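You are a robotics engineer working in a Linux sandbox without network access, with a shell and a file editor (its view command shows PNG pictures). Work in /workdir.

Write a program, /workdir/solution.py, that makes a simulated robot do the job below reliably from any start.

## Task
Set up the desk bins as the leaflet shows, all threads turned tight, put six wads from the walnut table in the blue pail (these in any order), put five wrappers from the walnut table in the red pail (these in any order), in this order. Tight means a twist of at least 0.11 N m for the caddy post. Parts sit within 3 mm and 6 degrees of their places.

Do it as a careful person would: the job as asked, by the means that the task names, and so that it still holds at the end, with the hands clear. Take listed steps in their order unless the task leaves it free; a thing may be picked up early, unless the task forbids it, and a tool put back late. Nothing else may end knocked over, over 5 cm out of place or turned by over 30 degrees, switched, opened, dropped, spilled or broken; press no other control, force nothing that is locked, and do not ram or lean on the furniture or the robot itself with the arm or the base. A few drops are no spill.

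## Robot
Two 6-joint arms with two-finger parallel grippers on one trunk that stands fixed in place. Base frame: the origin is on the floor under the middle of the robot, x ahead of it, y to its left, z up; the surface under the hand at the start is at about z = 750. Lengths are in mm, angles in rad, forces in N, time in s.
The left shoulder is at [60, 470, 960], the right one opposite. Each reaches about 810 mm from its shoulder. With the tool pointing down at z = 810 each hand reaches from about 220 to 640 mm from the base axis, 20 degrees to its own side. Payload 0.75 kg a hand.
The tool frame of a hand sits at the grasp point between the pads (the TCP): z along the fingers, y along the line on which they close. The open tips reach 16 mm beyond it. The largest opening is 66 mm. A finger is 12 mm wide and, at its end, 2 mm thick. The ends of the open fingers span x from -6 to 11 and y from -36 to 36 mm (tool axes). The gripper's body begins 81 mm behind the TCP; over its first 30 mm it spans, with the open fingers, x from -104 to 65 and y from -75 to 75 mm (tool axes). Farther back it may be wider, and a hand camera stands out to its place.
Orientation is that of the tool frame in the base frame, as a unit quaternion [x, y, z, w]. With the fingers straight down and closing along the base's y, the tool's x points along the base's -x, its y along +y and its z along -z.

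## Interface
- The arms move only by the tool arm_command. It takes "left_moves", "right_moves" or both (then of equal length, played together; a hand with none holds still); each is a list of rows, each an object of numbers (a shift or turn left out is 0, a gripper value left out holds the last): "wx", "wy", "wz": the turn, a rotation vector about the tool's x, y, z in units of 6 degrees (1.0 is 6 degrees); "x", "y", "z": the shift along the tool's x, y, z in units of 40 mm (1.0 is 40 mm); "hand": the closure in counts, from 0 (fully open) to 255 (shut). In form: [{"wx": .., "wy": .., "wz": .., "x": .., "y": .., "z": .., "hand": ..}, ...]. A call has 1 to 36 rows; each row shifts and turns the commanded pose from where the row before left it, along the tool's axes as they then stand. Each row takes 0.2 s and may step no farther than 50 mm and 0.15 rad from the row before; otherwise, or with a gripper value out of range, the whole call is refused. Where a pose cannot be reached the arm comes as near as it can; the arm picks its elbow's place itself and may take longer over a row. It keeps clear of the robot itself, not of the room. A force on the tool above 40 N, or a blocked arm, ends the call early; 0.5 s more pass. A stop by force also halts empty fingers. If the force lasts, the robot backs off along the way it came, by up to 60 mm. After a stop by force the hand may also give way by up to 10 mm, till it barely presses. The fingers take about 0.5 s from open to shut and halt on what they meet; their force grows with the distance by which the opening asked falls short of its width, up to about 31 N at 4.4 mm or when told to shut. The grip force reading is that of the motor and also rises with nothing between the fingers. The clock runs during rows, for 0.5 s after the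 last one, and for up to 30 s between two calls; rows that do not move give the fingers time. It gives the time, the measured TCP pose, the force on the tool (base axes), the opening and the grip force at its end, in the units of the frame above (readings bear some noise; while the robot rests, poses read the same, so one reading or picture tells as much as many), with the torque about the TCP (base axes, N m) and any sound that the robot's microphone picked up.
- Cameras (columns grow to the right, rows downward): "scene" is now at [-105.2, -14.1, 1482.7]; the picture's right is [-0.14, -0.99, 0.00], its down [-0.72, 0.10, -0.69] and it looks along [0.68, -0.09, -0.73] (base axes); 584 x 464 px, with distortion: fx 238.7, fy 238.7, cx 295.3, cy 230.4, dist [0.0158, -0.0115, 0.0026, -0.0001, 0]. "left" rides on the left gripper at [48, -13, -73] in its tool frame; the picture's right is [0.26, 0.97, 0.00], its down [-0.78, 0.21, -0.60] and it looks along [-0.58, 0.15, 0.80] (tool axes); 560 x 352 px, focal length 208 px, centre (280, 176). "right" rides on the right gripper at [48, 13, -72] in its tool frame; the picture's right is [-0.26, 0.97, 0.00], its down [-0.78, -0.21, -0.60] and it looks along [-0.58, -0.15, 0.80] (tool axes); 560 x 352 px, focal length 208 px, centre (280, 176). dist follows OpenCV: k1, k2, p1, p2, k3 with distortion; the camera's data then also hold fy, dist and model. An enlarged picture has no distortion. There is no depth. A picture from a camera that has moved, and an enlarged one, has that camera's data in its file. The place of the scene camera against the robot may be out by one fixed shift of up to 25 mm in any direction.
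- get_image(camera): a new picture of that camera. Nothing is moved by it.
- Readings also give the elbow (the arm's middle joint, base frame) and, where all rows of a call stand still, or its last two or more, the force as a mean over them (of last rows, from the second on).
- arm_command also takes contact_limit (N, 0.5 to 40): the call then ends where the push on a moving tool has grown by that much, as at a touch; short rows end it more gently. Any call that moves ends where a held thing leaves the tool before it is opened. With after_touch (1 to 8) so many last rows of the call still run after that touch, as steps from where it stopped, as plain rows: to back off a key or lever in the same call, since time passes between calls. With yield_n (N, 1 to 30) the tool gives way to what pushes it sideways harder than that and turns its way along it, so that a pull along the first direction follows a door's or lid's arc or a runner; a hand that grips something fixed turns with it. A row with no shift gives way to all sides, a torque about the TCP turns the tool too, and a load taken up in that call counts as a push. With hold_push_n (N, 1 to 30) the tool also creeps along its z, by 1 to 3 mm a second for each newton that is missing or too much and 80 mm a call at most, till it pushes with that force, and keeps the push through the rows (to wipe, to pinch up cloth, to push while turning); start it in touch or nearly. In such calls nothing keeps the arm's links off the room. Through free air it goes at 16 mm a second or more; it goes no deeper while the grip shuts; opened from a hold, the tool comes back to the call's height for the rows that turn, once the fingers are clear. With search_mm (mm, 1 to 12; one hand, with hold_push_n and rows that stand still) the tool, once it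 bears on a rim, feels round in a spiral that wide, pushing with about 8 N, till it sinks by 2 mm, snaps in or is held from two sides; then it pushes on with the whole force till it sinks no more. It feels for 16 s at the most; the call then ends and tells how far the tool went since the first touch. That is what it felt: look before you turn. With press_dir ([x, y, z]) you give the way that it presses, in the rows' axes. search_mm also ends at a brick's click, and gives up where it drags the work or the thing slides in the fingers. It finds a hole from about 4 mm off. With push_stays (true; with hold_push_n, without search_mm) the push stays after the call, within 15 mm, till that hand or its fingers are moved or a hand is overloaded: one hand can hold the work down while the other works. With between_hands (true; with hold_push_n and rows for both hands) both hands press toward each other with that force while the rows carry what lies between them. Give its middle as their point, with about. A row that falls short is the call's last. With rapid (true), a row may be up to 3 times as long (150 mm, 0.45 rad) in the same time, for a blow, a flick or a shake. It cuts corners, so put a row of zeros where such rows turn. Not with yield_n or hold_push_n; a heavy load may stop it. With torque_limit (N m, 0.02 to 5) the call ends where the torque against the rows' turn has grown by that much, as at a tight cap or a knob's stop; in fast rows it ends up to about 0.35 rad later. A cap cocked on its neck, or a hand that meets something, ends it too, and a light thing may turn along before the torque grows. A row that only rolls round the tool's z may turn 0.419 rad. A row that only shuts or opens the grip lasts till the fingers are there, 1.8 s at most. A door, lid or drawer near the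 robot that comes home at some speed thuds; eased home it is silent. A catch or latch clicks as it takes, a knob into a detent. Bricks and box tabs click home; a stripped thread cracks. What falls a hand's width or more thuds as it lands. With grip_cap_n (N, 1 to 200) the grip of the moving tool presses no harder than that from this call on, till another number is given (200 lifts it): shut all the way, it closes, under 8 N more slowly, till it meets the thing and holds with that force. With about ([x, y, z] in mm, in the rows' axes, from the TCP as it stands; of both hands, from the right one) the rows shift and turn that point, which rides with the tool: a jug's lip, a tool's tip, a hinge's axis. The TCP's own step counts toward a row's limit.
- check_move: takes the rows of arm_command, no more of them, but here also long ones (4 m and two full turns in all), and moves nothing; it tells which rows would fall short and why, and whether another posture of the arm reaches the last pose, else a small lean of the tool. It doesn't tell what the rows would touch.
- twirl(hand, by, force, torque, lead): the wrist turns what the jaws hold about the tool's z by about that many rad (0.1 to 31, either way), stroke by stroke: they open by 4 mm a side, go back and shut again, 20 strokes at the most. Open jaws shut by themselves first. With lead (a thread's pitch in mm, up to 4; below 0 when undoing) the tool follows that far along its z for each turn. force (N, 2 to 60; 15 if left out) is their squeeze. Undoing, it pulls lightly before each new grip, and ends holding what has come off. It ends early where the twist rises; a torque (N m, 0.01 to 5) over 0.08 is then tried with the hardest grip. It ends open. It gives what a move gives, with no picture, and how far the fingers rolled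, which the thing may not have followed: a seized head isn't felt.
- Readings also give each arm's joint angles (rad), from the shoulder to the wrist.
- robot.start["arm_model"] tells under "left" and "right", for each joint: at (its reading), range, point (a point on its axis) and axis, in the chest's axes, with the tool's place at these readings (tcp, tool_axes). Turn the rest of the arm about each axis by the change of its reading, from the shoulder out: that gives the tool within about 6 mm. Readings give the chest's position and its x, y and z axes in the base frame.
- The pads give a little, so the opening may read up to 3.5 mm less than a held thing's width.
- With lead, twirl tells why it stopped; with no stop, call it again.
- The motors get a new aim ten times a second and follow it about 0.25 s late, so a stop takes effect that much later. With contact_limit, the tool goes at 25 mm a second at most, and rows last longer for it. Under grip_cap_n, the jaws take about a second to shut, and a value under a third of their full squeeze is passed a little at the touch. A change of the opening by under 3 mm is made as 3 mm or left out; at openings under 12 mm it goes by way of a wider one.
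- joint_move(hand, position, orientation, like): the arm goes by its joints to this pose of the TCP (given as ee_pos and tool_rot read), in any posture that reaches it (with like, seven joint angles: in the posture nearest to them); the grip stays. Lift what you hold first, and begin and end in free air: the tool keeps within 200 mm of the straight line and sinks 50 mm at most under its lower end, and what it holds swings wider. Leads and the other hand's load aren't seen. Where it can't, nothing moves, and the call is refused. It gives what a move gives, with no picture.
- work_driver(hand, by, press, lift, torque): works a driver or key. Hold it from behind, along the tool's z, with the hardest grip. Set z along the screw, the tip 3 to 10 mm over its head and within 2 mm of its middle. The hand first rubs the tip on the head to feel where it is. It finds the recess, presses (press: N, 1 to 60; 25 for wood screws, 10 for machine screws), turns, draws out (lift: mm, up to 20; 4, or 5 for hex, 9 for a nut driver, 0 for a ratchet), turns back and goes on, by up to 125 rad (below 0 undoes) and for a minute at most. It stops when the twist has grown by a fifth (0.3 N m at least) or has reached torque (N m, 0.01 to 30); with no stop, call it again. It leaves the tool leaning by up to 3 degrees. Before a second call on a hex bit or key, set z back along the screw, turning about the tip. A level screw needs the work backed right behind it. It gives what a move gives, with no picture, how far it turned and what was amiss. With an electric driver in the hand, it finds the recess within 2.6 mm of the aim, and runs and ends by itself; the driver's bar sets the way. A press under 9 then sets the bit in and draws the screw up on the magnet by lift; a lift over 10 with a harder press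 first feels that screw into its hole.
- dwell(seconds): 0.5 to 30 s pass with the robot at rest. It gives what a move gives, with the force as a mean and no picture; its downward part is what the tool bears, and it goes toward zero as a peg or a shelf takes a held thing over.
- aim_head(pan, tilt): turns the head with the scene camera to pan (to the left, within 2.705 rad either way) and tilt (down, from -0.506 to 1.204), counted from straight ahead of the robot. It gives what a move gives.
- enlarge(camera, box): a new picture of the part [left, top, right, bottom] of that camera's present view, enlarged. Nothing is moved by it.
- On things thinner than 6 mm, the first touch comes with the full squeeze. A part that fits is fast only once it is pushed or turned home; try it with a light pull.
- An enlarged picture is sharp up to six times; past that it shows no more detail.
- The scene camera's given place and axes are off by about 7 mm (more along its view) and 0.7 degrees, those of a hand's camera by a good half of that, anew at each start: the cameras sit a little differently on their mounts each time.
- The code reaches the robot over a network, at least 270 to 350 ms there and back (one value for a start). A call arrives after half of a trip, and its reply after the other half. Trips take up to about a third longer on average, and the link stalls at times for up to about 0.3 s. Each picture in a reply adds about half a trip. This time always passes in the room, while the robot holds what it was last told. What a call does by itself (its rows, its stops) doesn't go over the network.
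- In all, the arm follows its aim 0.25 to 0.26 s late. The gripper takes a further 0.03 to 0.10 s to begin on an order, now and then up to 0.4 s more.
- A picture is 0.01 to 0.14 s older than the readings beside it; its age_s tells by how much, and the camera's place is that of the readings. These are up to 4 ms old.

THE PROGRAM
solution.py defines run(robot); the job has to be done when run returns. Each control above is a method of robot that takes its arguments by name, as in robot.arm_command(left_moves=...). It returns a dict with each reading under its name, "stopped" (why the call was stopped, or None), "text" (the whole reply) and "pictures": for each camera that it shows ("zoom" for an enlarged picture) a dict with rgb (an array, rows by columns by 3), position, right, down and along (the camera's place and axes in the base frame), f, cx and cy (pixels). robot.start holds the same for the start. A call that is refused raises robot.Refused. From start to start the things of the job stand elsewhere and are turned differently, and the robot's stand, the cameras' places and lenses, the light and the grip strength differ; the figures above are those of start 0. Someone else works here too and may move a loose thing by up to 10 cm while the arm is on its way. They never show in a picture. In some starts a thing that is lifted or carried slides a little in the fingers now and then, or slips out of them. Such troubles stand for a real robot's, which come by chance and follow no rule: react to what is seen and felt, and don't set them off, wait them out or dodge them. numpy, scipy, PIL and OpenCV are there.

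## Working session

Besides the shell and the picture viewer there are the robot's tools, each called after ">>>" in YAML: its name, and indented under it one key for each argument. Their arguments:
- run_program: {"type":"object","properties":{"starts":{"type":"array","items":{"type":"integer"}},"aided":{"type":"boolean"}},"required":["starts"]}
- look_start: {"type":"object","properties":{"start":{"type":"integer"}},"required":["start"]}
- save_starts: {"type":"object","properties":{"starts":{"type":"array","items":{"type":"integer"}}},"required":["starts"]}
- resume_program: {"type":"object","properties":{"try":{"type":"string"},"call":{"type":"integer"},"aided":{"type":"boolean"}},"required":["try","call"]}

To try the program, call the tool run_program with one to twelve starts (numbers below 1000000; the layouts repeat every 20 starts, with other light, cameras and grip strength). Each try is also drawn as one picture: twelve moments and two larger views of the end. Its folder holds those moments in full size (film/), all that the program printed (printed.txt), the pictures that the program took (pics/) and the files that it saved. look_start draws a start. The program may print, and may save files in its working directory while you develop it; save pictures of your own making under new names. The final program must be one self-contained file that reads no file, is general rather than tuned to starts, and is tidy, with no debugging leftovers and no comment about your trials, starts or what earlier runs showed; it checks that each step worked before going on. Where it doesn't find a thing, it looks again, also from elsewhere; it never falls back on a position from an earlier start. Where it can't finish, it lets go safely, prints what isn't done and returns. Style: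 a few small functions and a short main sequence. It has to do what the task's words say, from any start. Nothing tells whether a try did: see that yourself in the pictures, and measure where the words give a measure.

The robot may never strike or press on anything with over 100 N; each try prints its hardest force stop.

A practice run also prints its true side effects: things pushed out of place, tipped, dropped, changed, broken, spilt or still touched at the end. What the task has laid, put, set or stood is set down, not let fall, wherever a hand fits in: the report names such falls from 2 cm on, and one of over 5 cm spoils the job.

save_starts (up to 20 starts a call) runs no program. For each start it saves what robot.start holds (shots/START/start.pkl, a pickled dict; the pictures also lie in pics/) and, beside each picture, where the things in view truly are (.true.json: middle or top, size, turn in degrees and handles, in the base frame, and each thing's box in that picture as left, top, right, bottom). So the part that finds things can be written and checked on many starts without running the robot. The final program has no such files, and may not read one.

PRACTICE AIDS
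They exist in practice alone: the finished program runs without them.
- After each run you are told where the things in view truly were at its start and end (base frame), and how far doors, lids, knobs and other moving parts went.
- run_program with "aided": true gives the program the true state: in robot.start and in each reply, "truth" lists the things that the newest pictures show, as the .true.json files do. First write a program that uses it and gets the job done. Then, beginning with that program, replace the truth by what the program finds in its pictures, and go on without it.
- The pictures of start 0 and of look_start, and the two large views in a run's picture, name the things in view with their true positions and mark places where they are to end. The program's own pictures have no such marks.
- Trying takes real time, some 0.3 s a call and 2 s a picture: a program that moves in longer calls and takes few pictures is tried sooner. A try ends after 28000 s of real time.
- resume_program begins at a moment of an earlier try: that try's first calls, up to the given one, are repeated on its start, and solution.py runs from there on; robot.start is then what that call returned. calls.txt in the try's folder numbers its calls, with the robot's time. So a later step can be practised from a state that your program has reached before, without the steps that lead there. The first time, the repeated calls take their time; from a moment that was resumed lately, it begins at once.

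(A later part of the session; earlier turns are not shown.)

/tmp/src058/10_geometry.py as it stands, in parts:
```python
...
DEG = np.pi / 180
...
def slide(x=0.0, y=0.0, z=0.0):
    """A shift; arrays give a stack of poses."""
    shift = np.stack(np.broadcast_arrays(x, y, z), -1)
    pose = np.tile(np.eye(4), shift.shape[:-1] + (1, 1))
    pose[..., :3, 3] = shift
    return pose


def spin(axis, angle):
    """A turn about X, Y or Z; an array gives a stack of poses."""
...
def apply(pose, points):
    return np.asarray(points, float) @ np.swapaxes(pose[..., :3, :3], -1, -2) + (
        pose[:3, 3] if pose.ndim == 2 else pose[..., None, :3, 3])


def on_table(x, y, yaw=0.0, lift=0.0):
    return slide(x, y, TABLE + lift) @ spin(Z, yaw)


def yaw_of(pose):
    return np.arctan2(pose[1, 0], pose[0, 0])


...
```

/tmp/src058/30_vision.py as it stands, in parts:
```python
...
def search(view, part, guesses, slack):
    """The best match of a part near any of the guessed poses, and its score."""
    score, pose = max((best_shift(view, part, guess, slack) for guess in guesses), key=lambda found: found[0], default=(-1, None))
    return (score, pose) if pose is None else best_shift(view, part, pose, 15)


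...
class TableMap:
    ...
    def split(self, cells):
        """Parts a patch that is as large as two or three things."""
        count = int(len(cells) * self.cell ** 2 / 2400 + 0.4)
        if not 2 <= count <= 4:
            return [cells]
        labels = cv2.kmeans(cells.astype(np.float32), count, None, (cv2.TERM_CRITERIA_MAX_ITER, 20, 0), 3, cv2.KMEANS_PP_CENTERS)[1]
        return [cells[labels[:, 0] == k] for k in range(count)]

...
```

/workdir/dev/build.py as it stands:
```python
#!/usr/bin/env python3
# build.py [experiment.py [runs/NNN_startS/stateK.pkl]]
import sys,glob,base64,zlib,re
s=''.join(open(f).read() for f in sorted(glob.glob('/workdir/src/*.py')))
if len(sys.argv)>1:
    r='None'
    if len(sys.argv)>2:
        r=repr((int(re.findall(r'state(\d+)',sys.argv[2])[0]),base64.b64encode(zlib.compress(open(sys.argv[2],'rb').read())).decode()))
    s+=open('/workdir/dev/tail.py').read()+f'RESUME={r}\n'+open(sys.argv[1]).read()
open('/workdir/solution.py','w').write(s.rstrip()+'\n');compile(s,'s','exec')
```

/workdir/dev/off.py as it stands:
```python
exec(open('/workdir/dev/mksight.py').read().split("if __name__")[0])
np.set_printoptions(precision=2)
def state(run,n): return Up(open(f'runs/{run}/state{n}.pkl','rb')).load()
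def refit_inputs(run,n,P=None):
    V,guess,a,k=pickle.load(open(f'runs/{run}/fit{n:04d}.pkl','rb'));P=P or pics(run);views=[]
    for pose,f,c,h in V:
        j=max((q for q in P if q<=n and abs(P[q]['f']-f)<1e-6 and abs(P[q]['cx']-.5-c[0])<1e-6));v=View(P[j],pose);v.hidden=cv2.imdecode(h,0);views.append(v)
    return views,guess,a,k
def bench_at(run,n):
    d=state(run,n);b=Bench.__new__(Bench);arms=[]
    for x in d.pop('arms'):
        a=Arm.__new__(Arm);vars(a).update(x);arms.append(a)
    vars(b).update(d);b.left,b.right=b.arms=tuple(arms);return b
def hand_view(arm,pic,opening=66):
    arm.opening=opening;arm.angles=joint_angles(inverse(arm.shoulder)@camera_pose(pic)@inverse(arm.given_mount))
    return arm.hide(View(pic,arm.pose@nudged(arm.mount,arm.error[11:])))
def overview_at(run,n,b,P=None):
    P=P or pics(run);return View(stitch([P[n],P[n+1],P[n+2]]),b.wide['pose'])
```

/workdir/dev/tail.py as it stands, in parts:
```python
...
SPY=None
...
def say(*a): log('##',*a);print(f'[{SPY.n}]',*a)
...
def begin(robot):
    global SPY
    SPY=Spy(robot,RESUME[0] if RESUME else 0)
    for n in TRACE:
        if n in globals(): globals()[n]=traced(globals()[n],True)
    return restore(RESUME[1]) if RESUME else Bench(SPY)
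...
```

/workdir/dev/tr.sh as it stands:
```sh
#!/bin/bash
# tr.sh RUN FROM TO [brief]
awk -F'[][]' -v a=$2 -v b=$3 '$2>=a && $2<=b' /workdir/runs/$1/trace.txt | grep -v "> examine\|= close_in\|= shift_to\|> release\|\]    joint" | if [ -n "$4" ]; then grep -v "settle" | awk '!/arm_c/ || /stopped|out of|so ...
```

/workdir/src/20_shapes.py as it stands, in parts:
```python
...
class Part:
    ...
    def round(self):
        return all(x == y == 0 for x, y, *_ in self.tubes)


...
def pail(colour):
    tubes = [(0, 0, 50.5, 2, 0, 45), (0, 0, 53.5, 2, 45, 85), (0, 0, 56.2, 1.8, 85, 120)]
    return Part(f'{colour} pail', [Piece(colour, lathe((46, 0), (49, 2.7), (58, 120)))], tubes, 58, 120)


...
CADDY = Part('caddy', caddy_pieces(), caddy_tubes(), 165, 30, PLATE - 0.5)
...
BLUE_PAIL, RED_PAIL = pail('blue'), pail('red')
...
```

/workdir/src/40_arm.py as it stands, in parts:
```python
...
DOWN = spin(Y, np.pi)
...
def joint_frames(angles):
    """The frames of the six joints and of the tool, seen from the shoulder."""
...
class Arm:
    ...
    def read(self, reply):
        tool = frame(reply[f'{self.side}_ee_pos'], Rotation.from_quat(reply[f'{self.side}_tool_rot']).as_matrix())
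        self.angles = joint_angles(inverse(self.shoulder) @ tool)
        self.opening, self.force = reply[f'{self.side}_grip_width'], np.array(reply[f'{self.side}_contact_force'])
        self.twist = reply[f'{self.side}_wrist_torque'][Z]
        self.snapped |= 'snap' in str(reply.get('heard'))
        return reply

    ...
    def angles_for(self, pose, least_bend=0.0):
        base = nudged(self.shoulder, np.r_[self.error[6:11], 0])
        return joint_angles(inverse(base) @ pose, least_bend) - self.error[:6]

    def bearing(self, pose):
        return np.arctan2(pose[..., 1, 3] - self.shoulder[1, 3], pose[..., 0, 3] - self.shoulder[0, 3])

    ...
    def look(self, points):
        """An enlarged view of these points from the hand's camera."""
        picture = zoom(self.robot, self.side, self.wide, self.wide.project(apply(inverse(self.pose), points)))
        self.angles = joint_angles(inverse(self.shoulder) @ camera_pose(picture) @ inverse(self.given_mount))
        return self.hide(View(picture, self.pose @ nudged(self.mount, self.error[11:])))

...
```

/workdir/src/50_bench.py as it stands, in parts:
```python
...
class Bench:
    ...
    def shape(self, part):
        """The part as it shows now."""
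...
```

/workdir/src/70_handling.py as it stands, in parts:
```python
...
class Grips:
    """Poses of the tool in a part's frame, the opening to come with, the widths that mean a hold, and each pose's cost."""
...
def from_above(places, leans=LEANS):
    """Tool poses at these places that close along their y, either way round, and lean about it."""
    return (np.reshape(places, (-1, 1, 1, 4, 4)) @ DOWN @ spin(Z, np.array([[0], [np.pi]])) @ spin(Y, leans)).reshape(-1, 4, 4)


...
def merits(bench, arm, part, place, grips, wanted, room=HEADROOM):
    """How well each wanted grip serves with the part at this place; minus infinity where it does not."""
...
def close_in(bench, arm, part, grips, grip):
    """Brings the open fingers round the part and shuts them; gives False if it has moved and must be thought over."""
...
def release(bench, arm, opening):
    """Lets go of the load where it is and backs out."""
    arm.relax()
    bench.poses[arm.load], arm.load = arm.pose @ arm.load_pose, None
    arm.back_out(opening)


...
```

```bash
cd /workdir && W=200 dev/tr.sh 059_start61 800 814 b | grep -v "recover\|!" | head -20; W=200 dev/tr.sh 059_start58 652 668 b | grep fit; W=230 dev/tr.sh 059_start58 748 783 | grep -v "settle\|trim\|weigh\|!" | head -50; W=420 dev/pic.py 059_start61:f804,f814 059_start58:f656 3
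```

```text
[800] fit blue sign <[ 506.4 -579.6 758. ] y-83.7 t0.0> d [-0.5 0.6 -0. 0. 0. 0.1] share 1.00
[801] fit yellow ring <[360.7 84. 866. ] y-91.1 t0.0> d [ 3. 2.3 0. 0. -0. 0. ] share 0.98
[801] checkpoint lay the yellow ring on 801
[801] STEP snap the yellow ring home
[804] fit yellow ring <[358.2 84.6 866. ] y-91.1 t0.0> d [ 0.5 2.9 0. 0. -0. 0. ] share 0.45
[804] fit yellow ring <[358.2 84.6 866. ] y-91.1 t0.0> d [-2.1 2. 0. 0. -0. 0. ] share 0.45
[804] ## trouble press_ring yellow ring : the yellow ring is no longer where it was
[804] checkpoint trouble 804
[810] fit caddy <[342.3 2. 750. ] y-91.1 t0.0> d [ 0. 0. 0. 0. -0. -0.] share 0.68
[811] fit red sign <[ 471.8 -583.4 758. ] y-83.7 t0.0> d [-0.2 0. -0. 0. 0. -0. ] share 1.00
[812] fit blue sign <[ 506.4 -579.6 758. ] y-83.7 t0.0> d [-0.4 0.5 -0. 0. 0. 0. ] share 1.00
[814] fit yellow ring <[358.3 84.4 866. ] y-91.1 t0.0> d [ 0.5 2.6 -0. 0. 0. 0. ] share 0.40
[814] fit yellow ring <[358.3 84.4 866. ] y-91.1 t0.0> d [-2.8 1.6 0. 0. 0. 0. ] share 0.40
[814] ## trouble press_ring yellow ring : the yellow ring is no longer where it was
[814] checkpoint trouble 814
[652] fit blue sign <[ 462. -479.4 758. ] y-76.2 t0.0> d [-0.6 0.4 -0. 0. 0. -0. ] share 0.99
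[653] fit green ring <[357. -83.1 866. ] y-90.5 t0.0> d [ 4.7 -0.6 0. -0. -0. -0. ] share 0.98
[656] fit green ring <[354.2 -81.8 866. ] y-90.5 t0.0> d [ 1.8 0.8 0. 0. 0. -0. ] share 0.46
[656] fit green ring <[354.2 -81.8 866. ] y-90.5 t0.0> d [-2.3 -0.4 0. 0. 0. -0. ] share 0.46
[662] fit caddy <[339.1 -2.4 750. ] y-90.5 t0.0> d [ 0. 0. 0. 0. -0. 0.] share 0.73
[663] fit blue sign <[ 462. -479.4 758. ] y-76.2 t0.0> d [-0.6 0.4 -0. 0. 0. -0. ] share 0.99
[665] fit green ring <[354.1 -82.2 866. ] y-90.5 t0.0> d [ 1.7 0.4 0. -0. 0. 0. ] share 0.59
[665] fit green ring <[354.1 -82.2 866. ] y-90.5 t0.0> d [-2.3 -0.8 0. -0. 0. 0. ] share 0.59
[748] arm_c l n=9 p=[233.6 114.9 823.1] F=[-1.4 1.5 2.5] w=2.9 T=-0.04 t=1244.9
[750] fit blue sign <[269.9 85.9 793.1] y-91.4 t7.0> d [ 0.8 2.5 -1.6 1.1 -0.5 -0.7] share 0.71
[750] fit blue sign <[271.8 87.1 789.3] y-88.2 t1.4> d [ 1.2 3.2 -4.5 6.7 0.2 2.4] share 0.68
[750] fit blue sign <[271.4 87.1 790. ] y-88.8 t2.8> d [ 0.9 10.1 -10.9 17.3 0.1 1.9] share 0.69
[750] fit blue sign <[272.2 87.2 788.5] y-87.5 t0.4> d [ 1.4 -4.8 0.2 -4.3 0.2 3. ] share 0.68
[750] fit blue sign <[279.1 73.9 790. ] y-79.4 t29.0> d [ 8.7 2.6 -20.1 4. 1.2 10.9] share 0.45
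[750] fit blue sign <[272.5 87.5 787.9] y-87.0 t0.7> d [ 1.5 -14.5 3.6 -16.3 -0. 3.4] share 0.68
[752] fit caddy <[339.2 -2.4 750. ] y-90.7 t0.0> d [ 0.1 -0. -0. -0. -0. -0.2] share 0.62
[753] arm_c l n=2 p=[237. 112.2 820.9] F=[-0.9 2.5 2.4] w=2.9 T=0.02 t=1248.4 left hand out of reach, approached as far as the arm can: row 1 (row 1: the arm would meet the robot's body; short by 6.0 mm and 0.0 rad)
[754] arm_c l n=11 p=[237.1 111.9 821.1] F=[-1.6 2. 2.2] w=2.9 T=-0.02 t=1249.5 left hand out of reach, approached as far as the arm can: row 1 (row 1: the arm would meet the robot's body; short by 9.0 mm and 0.017 rad)
[755] arm_c l n=7 p=[237.1 111.9 820.4] F=[-0.8 2.2 2.3] w=2.9 T=-0.04 t=1250.5 left hand out of reach, approached as far as the arm can: row 1 (row 1: the arm would meet the robot's body; short by 4.0 mm and 0.0 rad)
[756] arm_c l n=6 p=[237.3 111.7 820.5] F=[-0.7 1.9 1.6] w=2.9 T=-0.01 t=1251.6 left hand out of reach, approached as far as the arm can: row 1 (row 1: the arm would meet the robot's body; short by 5.0 mm and 0.0 rad)
[758] fit blue sign <[272.5 82.3 791.5] y-91.6 t7.0> d [ 0.4 0.2 -0.1 0.1 0. -0.1] share 1.00
[758] is_down blue sign False 29.3<12.2 [-7.2 7.8 28.6 1. -0.6 -0.8] w 2.9
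[759] arm_c l n=3 p=[237.6 111.2 820.4] F=[-0.9 1.4 2.7] w=2.9 T=-0.02 t=1253.8 left hand out of reach, approached as far as the arm can: row 1 (row 1: the arm would meet the robot's body; short by 5.0 mm and 0.0 rad)
[760] arm_c l n=3 p=[237.7 111.1 820.5] F=[-1.2 1. 2.1] w=2.9 T=-0.05 t=1254.8 left hand out of reach, approached as far as the arm can: row 1 (row 1: the arm would meet the robot's body; short by 4.0 mm and 0.017 rad)
[761] arm_c l n=1 p=[237.8 111. 820.5] F=[-1.2 2.2 1.6] w=2.9 T=0.0 t=1255.9 left hand out of reach, approached as far as the arm can: row 1 (row 1: the arm would meet the robot's body; short by 12.0 mm and 0.035 rad)
[761] ## trouble mount blue sign . : the left arm was stopped: out of reach
[761] checkpoint trouble 761
[761] > recover
[762] arm_c l n=1 p=[237.9 110.9 820.5] F=[-0.3 1.5 2.2] w=2.9 T=0.0 t=1256.9
[763] arm_c l n=22 p=[ 280. 517.9 1075.8] F=[-1.1 -0.6 -2.3] w=2.9 T=0.02 t=1262.2
[767] fit caddy <[339.1 -2.3 750. ] y-90.6 t0.0> d [-0.1 0.1 0. 0. -0. 0.1] share 0.68
[767] > hook_in left <[279.4 78.3 758. ] y-90.6 t0.0> 13.70
[767] > put_in left <[279.3 74.4 762.9] y-90.6 t8.0> 13.70
[768] arm_c l n=22 p=[231.2 116.4 821.5] F=[-1.7 1.3 1.9] w=2.9 T=0.01 t=1270.1
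[770] fit blue sign <[266.7 86.8 792. ] y-91.4 t7.1> d [ 0.2 1. -1.3 0.8 -0.7 -0.7] share 0.61
[770] fit blue sign <[268.8 88.5 786.8] y-87.3 t1.6> d [ 1.7 1.7 -6.1 6.5 0.5 3.2] share 0.58
[770] fit blue sign <[266.8 87.4 792.8] y-91.2 t3.3> d [-0.3 7.5 -7. 16.7 -0.9 -0.6] share 0.75
[770] fit blue sign <[268.9 88.6 786.6] y-87.1 t1.1> d [ 1.9 -6.3 -0.8 -5. 0.1 3.5] share 0.58
[770] fit blue sign <[277.2 71.6 798.7] y-81.0 t42.4> d [ 9.9 -2.7 -10.1 -8.9 -4.3 12.3] share 0.30
[770] fit blue sign <[273.4 95.6 780.1] y-78.4 t18.8> d [ 6.5 -9.2 -3.5 1.9 -1.7 11.7] share 0.70
[772] fit caddy <[338.9 -2.2 750. ] y-90.4 t0.0> d [-0.1 0.1 -0. -0. -0. 0.1] share 0.60
[773] arm_c l n=2 p=[232.2 116. 821.9] F=[-1.5 2.2 2. ] w=2.9 T=-0.02 t=1273.6 left hand out of reach, approached as far as the arm can: row 1 (row 1: the arm would meet the robot's body; short by 9.0 mm and 0.035 rad)
[774] arm_c l n=11 p=[232.3 115.9 821.9] F=[-0.6 0.6 2.3] w=2.9 T=-0.02 t=1274.7 left hand out of reach, approached as far as the arm can: row 1 (row 1: the arm would meet the robot's body; short by 14.0 mm and 0.087 rad)
[775] arm_c l n=9 p=[232.6 115.9 821.5] F=[-0.8 0.9 1.6] w=2.9 T=-0.02 t=1276.0 left hand out of reach, approached as far as the arm can: row 2 (row 2: the arm would meet the robot's body; short by 4.0 mm and 0.017 rad)
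[776] arm_c l n=7 p=[232.7 115.7 821.5] F=[-1. 0.8 2. ] w=2.9 T=-0.03 t=1277.0 left hand out of reach, approached as far as the arm can: row 1 (row 1: the arm would meet the robot's body; short by 4.0 mm and 0.0 rad)
[778] fit blue sign <[268.7 86.7 790.5] y-90.3 t3.9> d [ 0.9 1.1 -2.9 -0.5 0.1 0.9] share 1.00
[778] is_down blue sign False 30.2<12.2 [-10.9 11. 27.6 4.1 -0.7 0.1] w 2.9
[779] arm_c l n=4 p=[232.7 115.6 821.2] F=[-2.4 0.9 3.2] w=2.9 T=-0.01 t=1279.2 left hand out of reach, approached as far as the arm can: row 1 (row 1: the arm would meet the robot's body; short by 5.0 mm and 0.0 rad)
[780] arm_c l n=2 p=[232.9 115.5 821.3] F=[-0.6 2. 1. ] w=2.9 T=0.0 t=1280.2 left hand out of reach, approached as far as the arm can: row 1 (row 1: the arm would meet the robot's body; short by 5.0 mm and 0.017 rad)
[781] arm_c l n=1 p=[233. 115.4 821.3] F=[-1.2 1.2 1.9] w=2.9 T=0.0 t=1281.3 left hand out of reach, approached as far as the arm can: row 1 (row 1: the arm would meet the robot's body; short by 9.0 mm and 0.07 rad)
[781] ## trouble mount blue sign . : the left arm was stopped: out of reach
[781] checkpoint trouble 781
[781] > recover
[782] arm_c l n=1 p=[233.1 115.3 821.3] F=[-0.3 0.8 1.8] w=2.9 T=-0.05 t=1282.3
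[783] arm_c l n=22 p=[ 280.8 519.1 1075.9] F=[ 0.2 -0.2 -3.5] w=2.9 T=0.0 t=1287.7
```

View /tmp/m.png

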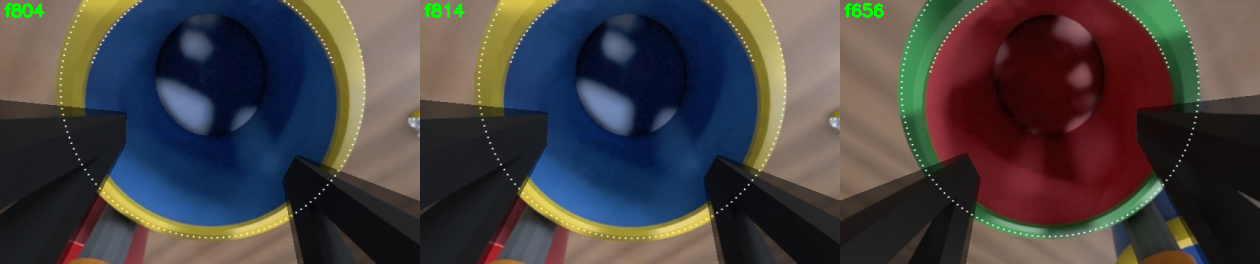

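```bash
cd /workdir && cat > /tmp/a.py <<'E'
exec(open('dev/off.py').read());import re
T={0:(580,-99),1:(630,-91),2:(536,-160),3:(616,103),4:(576,-62),5:(514,153),6:(537,-57),7:(610,-118),8:(543,66),9:(536,-60),10:(569,-34),11:(597,-102),12:(548,138),13:(532,-54),14:(573,38),15:(541,157),16:(578,-4),17:(499,137),18:(560,-64),19:(549,-165)}
for f in sorted(glob.glob('runs/05[6-9]_start*/trace.txt')):
    run=f.split('/')[1];m=re.findall(r'checkpoint (?:look round|calibrate the arms) (\d+)',open(f).read())
    if not m: continue
    b=bench_at(run,int(m[0]));t=T[int(run[9:])%20];off=b.poses[CADDY][:2,3]-t
    # where the arms put the caddy in their readings
    e=[]
    for a in b.arms:
        tool=on_table(340,0,0,100)@spin(Z,a.bearing(on_table(340,0)))@DOWN
        e.append((tool-a.shoulder@joint_frames(a.angles_for(tool))[-1])[:2,3])
    print(run,off.round(0),'shoulders',np.mean([a.error[6:8] for a in b.arms],0).round(0),'reading',np.round(e[0]),np.round(e[1]))
b=bench_at('059_start58',781)
E
python3 /tmp/a.py; W=200 dev/tr.sh 059_start58 783 788 | cut -c1-160
```

```text
056_start40 [8. 6.] shoulders [ 4. -0.] reading [ 5. -0.] [7. 4.]
056_start41 [-4. -6.] shoulders [-10.  -8.] reading [ -5. -11.] [-8.  0.]
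056_start42 [11.  1.] shoulders [7. 3.] reading [ 6. -4.] [9. 3.]
056_start43 [-6. -1.] shoulders [-7.  4.] reading [-6.  0.] [-8.  1.]
057_start44 [ 3. -9.] shoulders [ 4. -7.] reading [  4. -10.] [ 2. -6.]
057_start45 [7. 9.] shoulders [ 2. 13.] reading [4. 8.] [ 4. 13.]
057_start46 [ 0. -5.] shoulders [ 3. -8.] reading [6. 1.] [-2. -3.]
057_start47 [16. 11.] shoulders [14. 13.] reading [11.  2.] [20.  7.]
058_start48 [-12.   6.] shoulders [-12.   3.] reading [-12.   3.] [-12.   5.]
058_start49 [-15.   9.] shoulders [-12.   9.] reading [-16.   9.] [-12.   5.]
058_start50 [-15. -14.] shoulders [-59.   2.] reading [-16. -13.] [-85.   4.]
058_start51 [-13.  -3.] shoulders [-18.   4.] reading [-9. -3.] [-17.  13.]
058_start53 [ -0. -13.] shoulders [-1. -1.] reading [ -4. -16.] [  3. -12.]
058_start54 [9. 2.] shoulders [11.  6.] reading [12. 10.] [8. 7.]
058_start55 [ -4. -15.] shoulders [ -4. -13.] reading [ -5. -16.] [ -3. -16.]
059_start56 [-20.  -6.] shoulders [-24.  -4.] reading [-24. -11.] [-19.  -7.]
059_start57 [-2.  6.] shoulders [-1.  6.] reading [-5.  4.] [-1.  1.]
059_start58 [16.  1.] shoulders [17.  2.] reading [19.  8.] [16.  6.]
059_start59 [6. 6.] shoulders [7. 4.] reading [13. 16.] [1. 9.]
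059_start60 [-8. 20.] shoulders [-9. 16.] reading [-10.  15.] [-8. 19.]
059_start61 [  7. -11.] shoulders [ 2. -8.] reading [  6. -13.] [ 3. -2.]
059_start62 [ 10. -26.] shoulders [  6. -20.] reading [  7. -31.] [ 10. -22.]
059_start63 [-4.  1.] shoulders [-4. -7.] reading [-3. -6.] [-2. -3.]
[783] arm_c l n=22 p=[ 280.8 519.1 1075.9] F=[ 0.2 -0.2 -3.5] w=2.9 T=0.0 t=1287.7
[787] fit caddy <[339.1 -2.3 750. ] y-90.6 t0.0> d [ 0.2 -0.1 0. 0. -0. -0.1] share 0.68
[787] > hook_in left <[279.4 78.3 758. ] y-90.6 t0.0> 13.70
[787] > put_in left <[279.3 74.4 762.9] y-90.5 t8.0> 13.70
[787] ! put_in the left arm has no clear way
[787] ! hook_in the left arm has no clear way
[787] ## trouble mount blue sign . : the left arm has no clear way
[787] checkpoint trouble 787
[787] > recover
[788] arm_c l n=1 p=[ 280.8 519.6 1077. ] F=[-0.3 1.1 -2. ] w=2.9 T=-0.02 t=1291.6
```

```bash
cd /workdir && cat dev/wr.py | head -30; python3 dev/wr.py wrapper 059 | tail -70 | cut -c1-150
```

```text
import sys,re,glob
for f in sorted(sum((glob.glob(f'runs/{a}*/trace.txt') for a in sys.argv[2:]),[])):
    L=open(f).read().split('\n')
    for i,l in enumerate(L):
        if '> close_in' in l and sys.argv[1] in l:
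            out=[f.split('/')[1][-2:],l.split(']')[0][1:],l.split()[3][0],re.search(r't([\d.]+)>',l).group(1)]
            seq=[]
            for m in L[i+1:i+40]:
                if '> close_in' in m: break
                if 'arm_c' in m:
                    p=re.search(r'p=\[(.*?)\]',m).group(1).split();F=re.search(r'F=\[(.*?)\]',m).group(1).split();w=re.search(r'w=([\d.]+)',m).group(1)
                    seq.append((m,p,F,w))
            k=[j for j,s in enumerate(seq) if "'grip_cap_n': 12" in s[0]]
            if not k or k[0]+3>=len(seq): continue
            k=k[0]
            out+=[f"xy {float(seq[k][1][0]):.0f},{float(seq[k][1][1]):.0f} z",' '.join(s[1][2] for s in seq[k-1:k+3]),'F',' '.join(s[2][2] for s in seq[k-1:k+3]),'w',seq[k][3],seq[k+2][3],seq[k+3][3],'SLIP' if any('left the tool' in s[0] for s in seq[k:]) else '']
            print(*out)
56 93 r 10.0 xy 355,-208 z 767.5 767.5 767.5 767.7 F 10. 11. 4. 0. w 38.8 38.4 38.4 
56 126 l 10.0 xy 432,222 z 765.6 765.5 765.4 765.8 F 6.6 7.4 3.6 2. w 36.5 36.1 36.1 
57 62 r 20.0 xy 290,114 z 773. 772.8 772.6 773. F 6.7 4.8 1.1 -0.1 w 39.5 39.2 39.2 
57 77 l 0.0 xy 296,216 z 765.9 766. 766.1 766.1 F 16.2 21.4 -0.9 0.4 w 53.8 38.0 38.0 
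57 793 r 10.0 xy 329,-348 z 766.8 766.7 766.8 766.9 F 12.7 18. 7.4 4.2 w 39.5 39.2 39.2 SLIP
57 815 r 20.0 xy 416,-193 z 764.8 764.8 765.3 765.3 F 6.9 8.5 0.1 -0.7 w 39.0 38.8 38.8 
57 831 l 10.0 xy 273,328 z 767.7 767.5 767.6 767.6 F 19. 26.2 1.6 0.8 w 58.5 36.0 36.0 
57 850 l 0.0 xy 351,308 z 766.5 766.1 766.2 766.3 F 11.4 13. -0.1 0.4 w 38.5 38.0 38.0 
57 867 l 0.0 xy 441,406 z 766.7 766.4 766.4 766.5 F 6.9 13. 3.5 -0.8 w 37.8 33.5 33.5 
58 66 r 0.0 xy 286,-68 z 770. 770.1 770.2 770.3 F 6.1 4.9 1.1 0.6 w 38.7 38.4 38.4 
58 95 r 0.0 xy 313,-222 z 767.9 767.9 768.1 767.8 F 5.9 14. -0.9 -1.1 w 42.9 39.0 39.0 
58 147 l 0.0 xy 514,156 z 767. 766.8 767.3 767.3 F 6.3 9. -1.7 -1.1 w 36.5 36.2 36.2 
59 62 r 10.0 xy 304,-124 z 764.4 764.5 764.3 764.6 F 8.1 15. -1.7 -1.1 w 36.5 33.2 33.2 
59 76 r 30.0 xy 367,83 z 759. 759. 759. 759. F 5.6 3.7 4.2 3.6 w 36.1 35.8 35.8 
59 91 r 0.0 xy 422,-67 z 765.6 765.4 765.3 765.3 F 7.2 7.2 1. -0.4 w 38.6 38.3 38.3 
59 836 r 10.0 xy 282,-325 z 766.1 766.1 766. 766. F 12.2 17.5 -1.6 0.5 w 37.7 33.2 33.1 
59 854 r 0.0 xy 347,-491 z 766.3 766.2 766.3 766.3 F 6.7 13.8 2.9 1.1 w 37.8 37.2 37.2 
59 871 r 0.0 xy 426,-363 z 765.7 765.5 765.8 765.8 F 6.4 11.7 -0.5 -0.4 w 37.1 35.9 35.9 
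59 887 r 0.0 xy 498,-421 z 766.4 766. 766. 766.1 F 6.4 6.7 3.6 2.6 w 38.6 38.3 38.3 
60 108 r 0.0 xy 441,-189 z 765.9 765.8 765.9 766. F 5.6 6.9 0.4 -0.2 w 38.6 38.4 38.4 
60 124 l 0.0 xy 521,164 z 766.8 766.9 766.8 766.8 F 10. 9.3 5. 4.7 w 36.1 35.9 35.9 
60 164 r 0.0 xy 330,-276 z 765.7 765.8 765.9 766. F 9.8 14.3 1.1 0.2 w 38.6 38.2 38.2 
60 952 r 10.0 xy 350,-504 z 767. 766.9 767.3 767.3 F 9.8 18. 0.7 -0.8 w 42.8 37.0 37.0 
60 968 r 0.0 xy 414,-445 z 766.1 765.7 765.8 765.9 F 7.4 11.3 5.6 1.1 w 38.6 38.4 38.4 
60 985 r 40.0 xy 692,-220 z 764.6 764.8 764.8 764.7 F 6.5 5.9 2.3 3.3 w 0.0 0.0 0.0 
60 1005 l 10.0 xy 508,376 z 766.8 766.8 766.8 766.7 F 8.7 9. 5.7 4.3 w 35.9 33.6 33.6 
60 1023 l 0.0 xy 455,227 z 766.7 766.5 766.5 767.6 F 7.3 4. 0.4 -0.7 w 36.6 36.3 36.3 
61 70 r 20.0 xy 318,106 z 762.5 762.3 762.3 762.3 F 5.9 4.1 1.7 1.6 w 36.1 35.9 35.7 
61 103 r 30.0 xy 439,72 z 763.6 763.2 764.1 763.8 F 6.7 5. -0.7 -0.8 w 39.5 39.3 39.3 SLIP
61 134 r 30.0 xy 423,63 z 762.7 763.3 766.2 766.7 F 8.9 4.9 4. 3.6 w 38.4 35.5 2.5 SLIP
61 163 r 30.0 xy 410,81 z 759.6 759.7 759.7 759.8 F 6.4 3.3 4. 6.6 w 39.7 39.3 36.1 SLIP
61 193 r 20.0 xy 408,83 z 760.9 760.6 765.5 766. F 8.7 10. -2. -2.1 w 40.1 39.7 39.7 SLIP
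61 224 r 10.0 xy 475,-226 z 765.7 765.7 765.7 768.5 F 9. 6.5 3.9 2.5 w 37.4 0.0 16.0 SLIP
61 270 r 20.0 xy 510,-208 z 763.9 763.9 763.9 763.9 F 6.6 4.1 1.8 2.9 w 37.2 36.8 36.8 
61 289 l 0.0 xy 472,180 z 766.8 766.7 766.7 766.7 F 5.5 4.8 2.8 2.6 w 35.3 33.4 33.4 
61 342 r 0.0 xy 441,-294 z 765.6 765.5 765.5 765.5 F 10.5 16.3 -2. 1.2 w 40.5 12.8 12.6 
62 66 r 0.0 xy 284,-96 z 764.8 764.9 764.9 765. F 8.8 11.1 0.5 0.1 w 39.6 39.1 39.1 
62 81 r 0.0 xy 327,-178 z 765.3 765.2 765.3 765.5 F 5.9 9.2 2.1 1.3 w 36.2 36.0 36.0 
62 98 r 10.0 xy 401,-292 z 766. 766.2 766.2 766.2 F 7.1 5.1 4.5 2.2 w 40.3 38.2 38.2 
62 131 l 0.0 xy 463,170 z 765.8 765.2 765.2 765.7 F 8.7 11.2 -0.2 -1.4 w 37.9 34.6 34.3 
62 754 r 10.0 xy 319,-410 z 767.4 767.3 767.3 767.3 F 11. 12.5 4.8 2.7 w 41.8 37.2 37.2 
62 770 r 0.0 xy 297,-297 z 765.9 765.8 765.8 765.9 F 16.1 18.7 -0.4 -0.4 w 57.4 39.4 39.4 
62 787 r 0.0 xy 409,-374 z 766. 766. 766.1 766.2 F 9.5 14.5 3.6 -1.3 w 37.2 36.0 36.0 
62 804 r 0.0 xy 572,-522 z 766.3 766.3 766.6 766.6 F 7.8 9.9 0.2 0.6 w 38.4 37.9 37.9 
62 823 l 0.0 xy 430,252 z 765.5 765.7 765.7 765.8 F 8.3 9.4 0.4 -0.1 w 36.2 33.4 33.4 
63 68 r 0.0 xy 277,-198 z 765.6 765.6 765.8 766. F 15.4 21. 1.3 0.7 w 58.0 37.3 37.3 
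63 83 r 30.0 xy 293,159 z 767.3 767. 770.6 771.8 F 6.9 4.9 0.9 0.3 w 35.6 33.1 33.1 
63 119 r 30.0 xy 420,82 z 769.5 769.2 769.1 769. F 6.2 3.1 7.1 5.4 w 39.3 39.1 39.1 
63 137 r 0.0 xy 441,-158 z 766.1 765.9 765.9 765.9 F 6.2 1.9 3.4 3.5 w 38.6 38.4 38.4 
63 803 r 10.0 xy 324,-402 z 767.1 767.1 767.3 767.4 F 9. 18.3 2.6 -0.7 w 39.8 27.6 10.3 SLIP
63 824 r 10.0 xy 335,-464 z 767.5 767.3 767.5 767.6 F 11.6 20.2 -1.5 -0.6 w 56.6 24.2 0.0 
63 843 r 0.0 xy 355,-347 z 766. 765.9 766. 766.2 F 7.5 8.4 1.2 1. w 37.5 37.0 36.8 
63 860 r 0.0 xy 349,-228 z 766. 765.7 766.4 767.8 F 6.3 10.8 -1.5 -1. w 39.3 39.1 39.1 
63 876 l 0.0 xy 444,512 z 766. 765.9 766.1 766.2 F 8.9 12.5 -0.1 -0.3 w 36.8 36.3 36.3 
```

```bash
cd /workdir && cat > dev/owl.py <<'E'
import re,sys,glob
for f in sorted(glob.glob(f'/workdir/runs/{sys.argv[1]}*/trace.txt')):
    on=False;out=[];y=None;seen=None
    for l in open(f):
        if 'STEP' in l: on='owl' in l
        if not on: continue
        m=re.search(r'> lead_to (\w+) pail.*y(\S+) t',l)
        if m: goal=float(m[2]);out.append(f'{m[1][0]}') 
        m=re.search(r'> close_in \w+ \w+ pail . <\[([^\]]*)\] y(\S+)',l)
        m=re.search(r'fit \w+ pail <[^>]*y(\S+) t',l)
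        if m: y=float(m[1])
        if '= examine' in l: out[-1]+=f'{(goal-y+180)%360-180:.0f}'
        if '= lead_to' in l and 'False' in l: out[-1]+='x'
        if '= sight_owl' in l and 'False' in l: out.append('?')
    print(f.split('/')[3],' '.join(out))
E
python3 dev/owl.py 05[789]
```

```text
057_start44 
057_start45 ? b90 b-37 b-3 r23 r5 r6 r-2 r-7 r5 r-5 r5 r3
057_start46 b-6 b-5 b5 b7 b-5 b-4 b6 r-6 r-6 r4
057_start47 b7 b-4 b-5 b-6 b5 ? r90 r-34 r6 r5 r-6 r4 r-5
058_start48 ? b90 ? b90 ? b90 ? b90 ? b90 ? b90 ? b90 ? b90 ? b90 ? b90 ? b90 ? b90 ? b90 ? b90 ? b90 ? b90 ? b90 ? b90 ? b90 ? b90 ? b90 ? b90 ? b90 ? b90 ? b90 ? b90 ? b90 ? b90 ? b90 ? b90 ? b90 ? b90 ? b90 ? b90 ? b90 ? b90 ? b90 ? b90 ? b90 ? b90 ? b90 ? b90 ? b90 ? b90 ? b90 ? b90 ? b90 ? b90 ? b90 ? b90 ? b90 ? b90 b-12 ? b90 ? b90 ? b90 ? b90 ? b90 ? b90 ? b90 ? b90 ? b90 ? b90 ? b90 ? b90 b-9 b-7 ? b90 ? b90 ? b90 ? b90 ? b90 ? b90 ? b90 ? b90 ? b90 ? b90 ? b90 ? b90 ? b90 ? b90 ? b90 ? b90 ? b90 ? b90 ? b90 ? b90 ? b90 ? b90 ? b90 ? b90 ? b90 ? b90 ? b90 ? b90 ? b90
058_start49 b-7 b-6 r60 r4 r-3
058_start50 
058_start51 b-6 b8 b4 b-4 b4 b5 ? r90 ? r90 ? r90 r-3 r5 r-3 r4
058_start52 
058_start53 
058_start54 ? b90 ? b90 ? b90 b-20 ? r90 ? r90 ? r90 r-28
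058_start55 ? b90 ? b90 b-24 b3 b4 r8
059_start56 
059_start57 b-4 b4 b3 r-5 r5
059_start58 ? b90 ? b90 b16 b5 b3 b-4 b6 r3 r3
059_start59 ? b90 ? b90 b-42 b-3 b-3 b-3 r4 r4 r-4 r-6 r-4
059_start60 ? b90 ? b90 b8 b6 b-3 b4 b4 b7 ? r90 r-27 r-3 r-6 r-7 r-5
059_start61 ? b90 ? b90 ? b90 b-11 b-3 ? r90 r22 r-5 r5 r-4
059_start62 b-33 b4 r-5
059_start63 b-5 r3 r-5 r-4
```

```bash
cd /workdir && grep checkpoint runs/059_start62/trace.txt | sed 's/.*checkpoint//' | tr '\n' ';' | cut -c1-700; cat > /tmp/x.py <<'E'
def tyaw(b,name):
    b.look(apply(b.poses[CADDY],b.shape(CADDY).corners))
    t=next((t for t in SPY.truth if t['name']==name and 'centre' in t),None)
    return (t['yaw'],np.array(t['centre'])) if t else (np.nan,np.zeros(3))
def run(robot):
    b=begin(robot);pail=RED_PAIL;arm=b.right
    for ang in (90,93,96,99,102,105,108,111,114,117):
        y0,c0=tyaw(b,pail.name)
        p=b.poses[pail];b.poses[pail]=on_table(*p[:2,3],y0*DEG,8)
        grips=Grips(from_above(spin(Z,(ang+180)*DEG)@slide(0,56.2,113)@spin(X,-4.4*DEG),np.zeros(1)),30,(0.3,16))
        m=merits(b,arm,pail,b.poses[pail],grips,[1,1],65);k=int(np.argmax(m))
        if not close_in(b,arm,pail,grips,grips.poses[k]): continue
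        w=arm.opening;rel=yaw_of(arm.pose)/DEG-y0
        y1,c1=tyaw(b,pail.name)
        release(b,arm,30)
        y2,c2=tyaw(b,pail.name)
        say(ang,k,f'tool-pail {rel%180:.1f} w {w} yaw {y0} closed {y1-y0} open {y2-y0}',c1-c0,c2-c0)
E
python3 dev/build.py /tmp/x.py runs/059_start62/state$(grep "checkpoint turn the owls" runs/059_start62/trace.txt | awk '{print $NF}').pkl
```

```text
 find the things 27; calibrate the arms 61; bring the caddy within reach 180; calibrate the arms finely 216; screw the post tight 280; set the caddy straight 286; snap the knob on 317; put the blue pail in 354; put the red pail in 390; turn the owls to the front 434; lay the yellow ring on 472; snap the yellow ring home 483; lay the green ring on 521; snap the green ring home 532; check the owls 536; put the red sign in 576; put the blue sign in 633; check the owls again 635; put wad 1 in the blue pail 652; put wad 2 in the blue pail 669; put wad 3 in the blue pail 686; put wad 4 in the blue pail 706; put wad 5 in the blue pail 725; put wad 6 in the blue pail 748; check for stray wads 754; p
```

>>> resume_program:
  try: "059_start62"
  call: 434
  aided: true

```text
start 62: the program ran to its end; ended at 946 s after 141 calls; force stops 0; side effects: none; picture: runs/060_start62/film.png
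truly, at the start (base frame, mm): bin caddy middle [536.0, -160.0, 765.0], turned -90.0 degrees; blue pail middle [643.0, 77.0, 810.0], turned 6.0 degrees; blue sign middle [451.0, -562.0, 779.0], turned -86.0 degrees; red pail middle [632.0, -403.0, 810.0], turned -87.0 degrees; red sign middle [416.0, -565.0, 779.0], turned -86.0 degrees; caddy post middle [486.0, -560.0, 834.0], turned 94.0 degrees; carrying knob middle [436.0, 371.0, 767.0], turned 7.0 degrees; yellow pail ring middle [583.0, 230.0, 758.0], turned -84.0 degrees; green pail ring middle [702.0, -593.0, 758.0], turned -126.0 degrees; wad middle [516.0, 385.0, 761.0], turned 166.0 degrees; wad middle [308.0, -569.0, 762.0], turned 166.0 degrees; wad middle [694.0, -207.0, 763.0], turned 60.0 degrees; wad middle [309.0, 269.0, 762.0], turned 42.0 degrees; wad middle [429.0, 57.0, 763.0], turned 91.0 degrees; wad middle [506.0, -373.0, 763.0], turned -177.0 degrees; wrapper middle [321.0, -173.0, 760.0], turned 150.0 degrees
truly, at the end (base frame, mm): bin caddy middle [323.0, 6.0, 765.0], turned -90.0 degrees; blue pail middle [336.0, 84.0, 818.0], turned -89.0 degrees; blue sign middle [449.0, -562.0, 779.0], turned -85.0 degrees; red pail middle [336.0, -73.0, 818.0], turned -87.0 degrees; red sign middle [414.0, -565.0, 779.0], turned -85.0 degrees; caddy post middle [337.0, 6.0, 842.0], turned -131.0 degrees; carrying knob middle [337.0, 6.0, 923.0], turned -54.0 degrees; yellow pail ring middle [583.0, 230.0, 758.0], turned -84.0 degrees; green pail ring middle [702.0, -593.0, 758.0], turned -126.0 degrees; wad middle [318.0, 352.0, 763.0], turned -178.0 degrees; blue pail top [336.0, 84.0, 762.0], turned -89.0 degrees; wad middle [308.0, -569.0, 762.0], turned 166.0 degrees; wad middle [694.0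, -207.0, 763.0], turned 60.0 degrees; wad middle [309.0, 269.0, 762.0], turned 42.0 degrees; wad middle [516.0, 385.0, 761.0], turned 166.0 degrees; wad middle [506.0, -373.0, 763.0], turned -177.0 degrees
[451] 90 0 tool-pail 90.1 w 2.6 yaw -91.0 closed -4.0 open -4.0 [3. 1. 0.] [3. 1. 0.]
[464] 93 0 tool-pail 94.3 w 1.9 yaw -95.0 closed -3.0 open -3.0 [1. 2. 0.] [0. 2. 0.]
[477] 96 1 tool-pail 96.0 w 2.9 yaw -98.0 closed 2.0 open 2.0 [-2.  0.  0.] [-2. -1.  0.]
[491] 99 0 tool-pail 99.0 w 2.2 yaw -96.0 closed 0.0 open 0.0 [0. 1. 0.] [0. 1. 0.]
[506] 102 0 tool-pail 101.8 w 2.9 yaw -96.0 closed -2.0 open -2.0 [1. 0. 0.] [1. 0. 0.]
[519] 105 1 tool-pail 104.4 w 2.2 yaw -98.0 closed 4.0 open 5.0 [-2.  0.  1.] [-2.  0.  0.]
[534] 108 1 tool-pail 107.1 w 2.6 yaw -93.0 closed 3.0 open 4.0 [-1.  0.  1.] [ 0. -1.  0.]
[547] 111 1 tool-pail 111.0 w 2.9 yaw -89.0 closed 1.0 open 1.0 [-1.  1.  0.] [-1.  0.  0.]
[562] 114 1 tool-pail 113.8 w 2.6 yaw -88.0 closed 0.0 open 1.0 [0. 0. 0.] [1. 0. 0.]
[575] 117 1 tool-pail 116.8 w 1.9 yaw -87.0 closed 0.0 open 0.0 [0. 1. 0.] [0. 1. 0.]
```

```bash
cd /workdir && python3 dev/wr.py wrapper 056 057 058 059 | python3 -c "
import sys,collections
S=collections.defaultdict(lambda:[0,0])
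for l in sys.stdin:
    a=l.split();i=a.index('w');w=[float(x) for x in a[i+1:i+4]];bad='SLIP' in l or w[2]<12
    kind='flat' if 38.85<=w[1]<=40.2 or (39<=w[0]<=40.6 and w[1]<35) else 'other'
    S[kind,float(a[3])][bad]+=1
for k in sorted(S): print(k,S[k])
"; W=330 dev/pic.py 059_start61:105,136,165,195,226,272 059_start63:805,826,862,121 059_start57:795,817 4
```

```text
('flat', 0.0) [10, 0]
('flat', 10.0) [7, 2]
('flat', 20.0) [1, 2]
('flat', 30.0) [3, 2]
('flat', 50.0) [1, 0]
('other', 0.0) [51, 2]
('other', 10.0) [24, 8]
('other', 20.0) [8, 2]
('other', 30.0) [5, 7]
('other', 40.0) [1, 1]
('other', 50.0) [1, 0]Traceback (most recent call last):
  File "/workdir/dev/pic.py", line 15, in <module>
    L=[(255*(cv2.imread(P[calls.index(int(c))])/255.)**.75).astype(np.uint8)]
                          ~~~~~~~~~~~^^^^^^^^
ValueError: 105 is not in list
```

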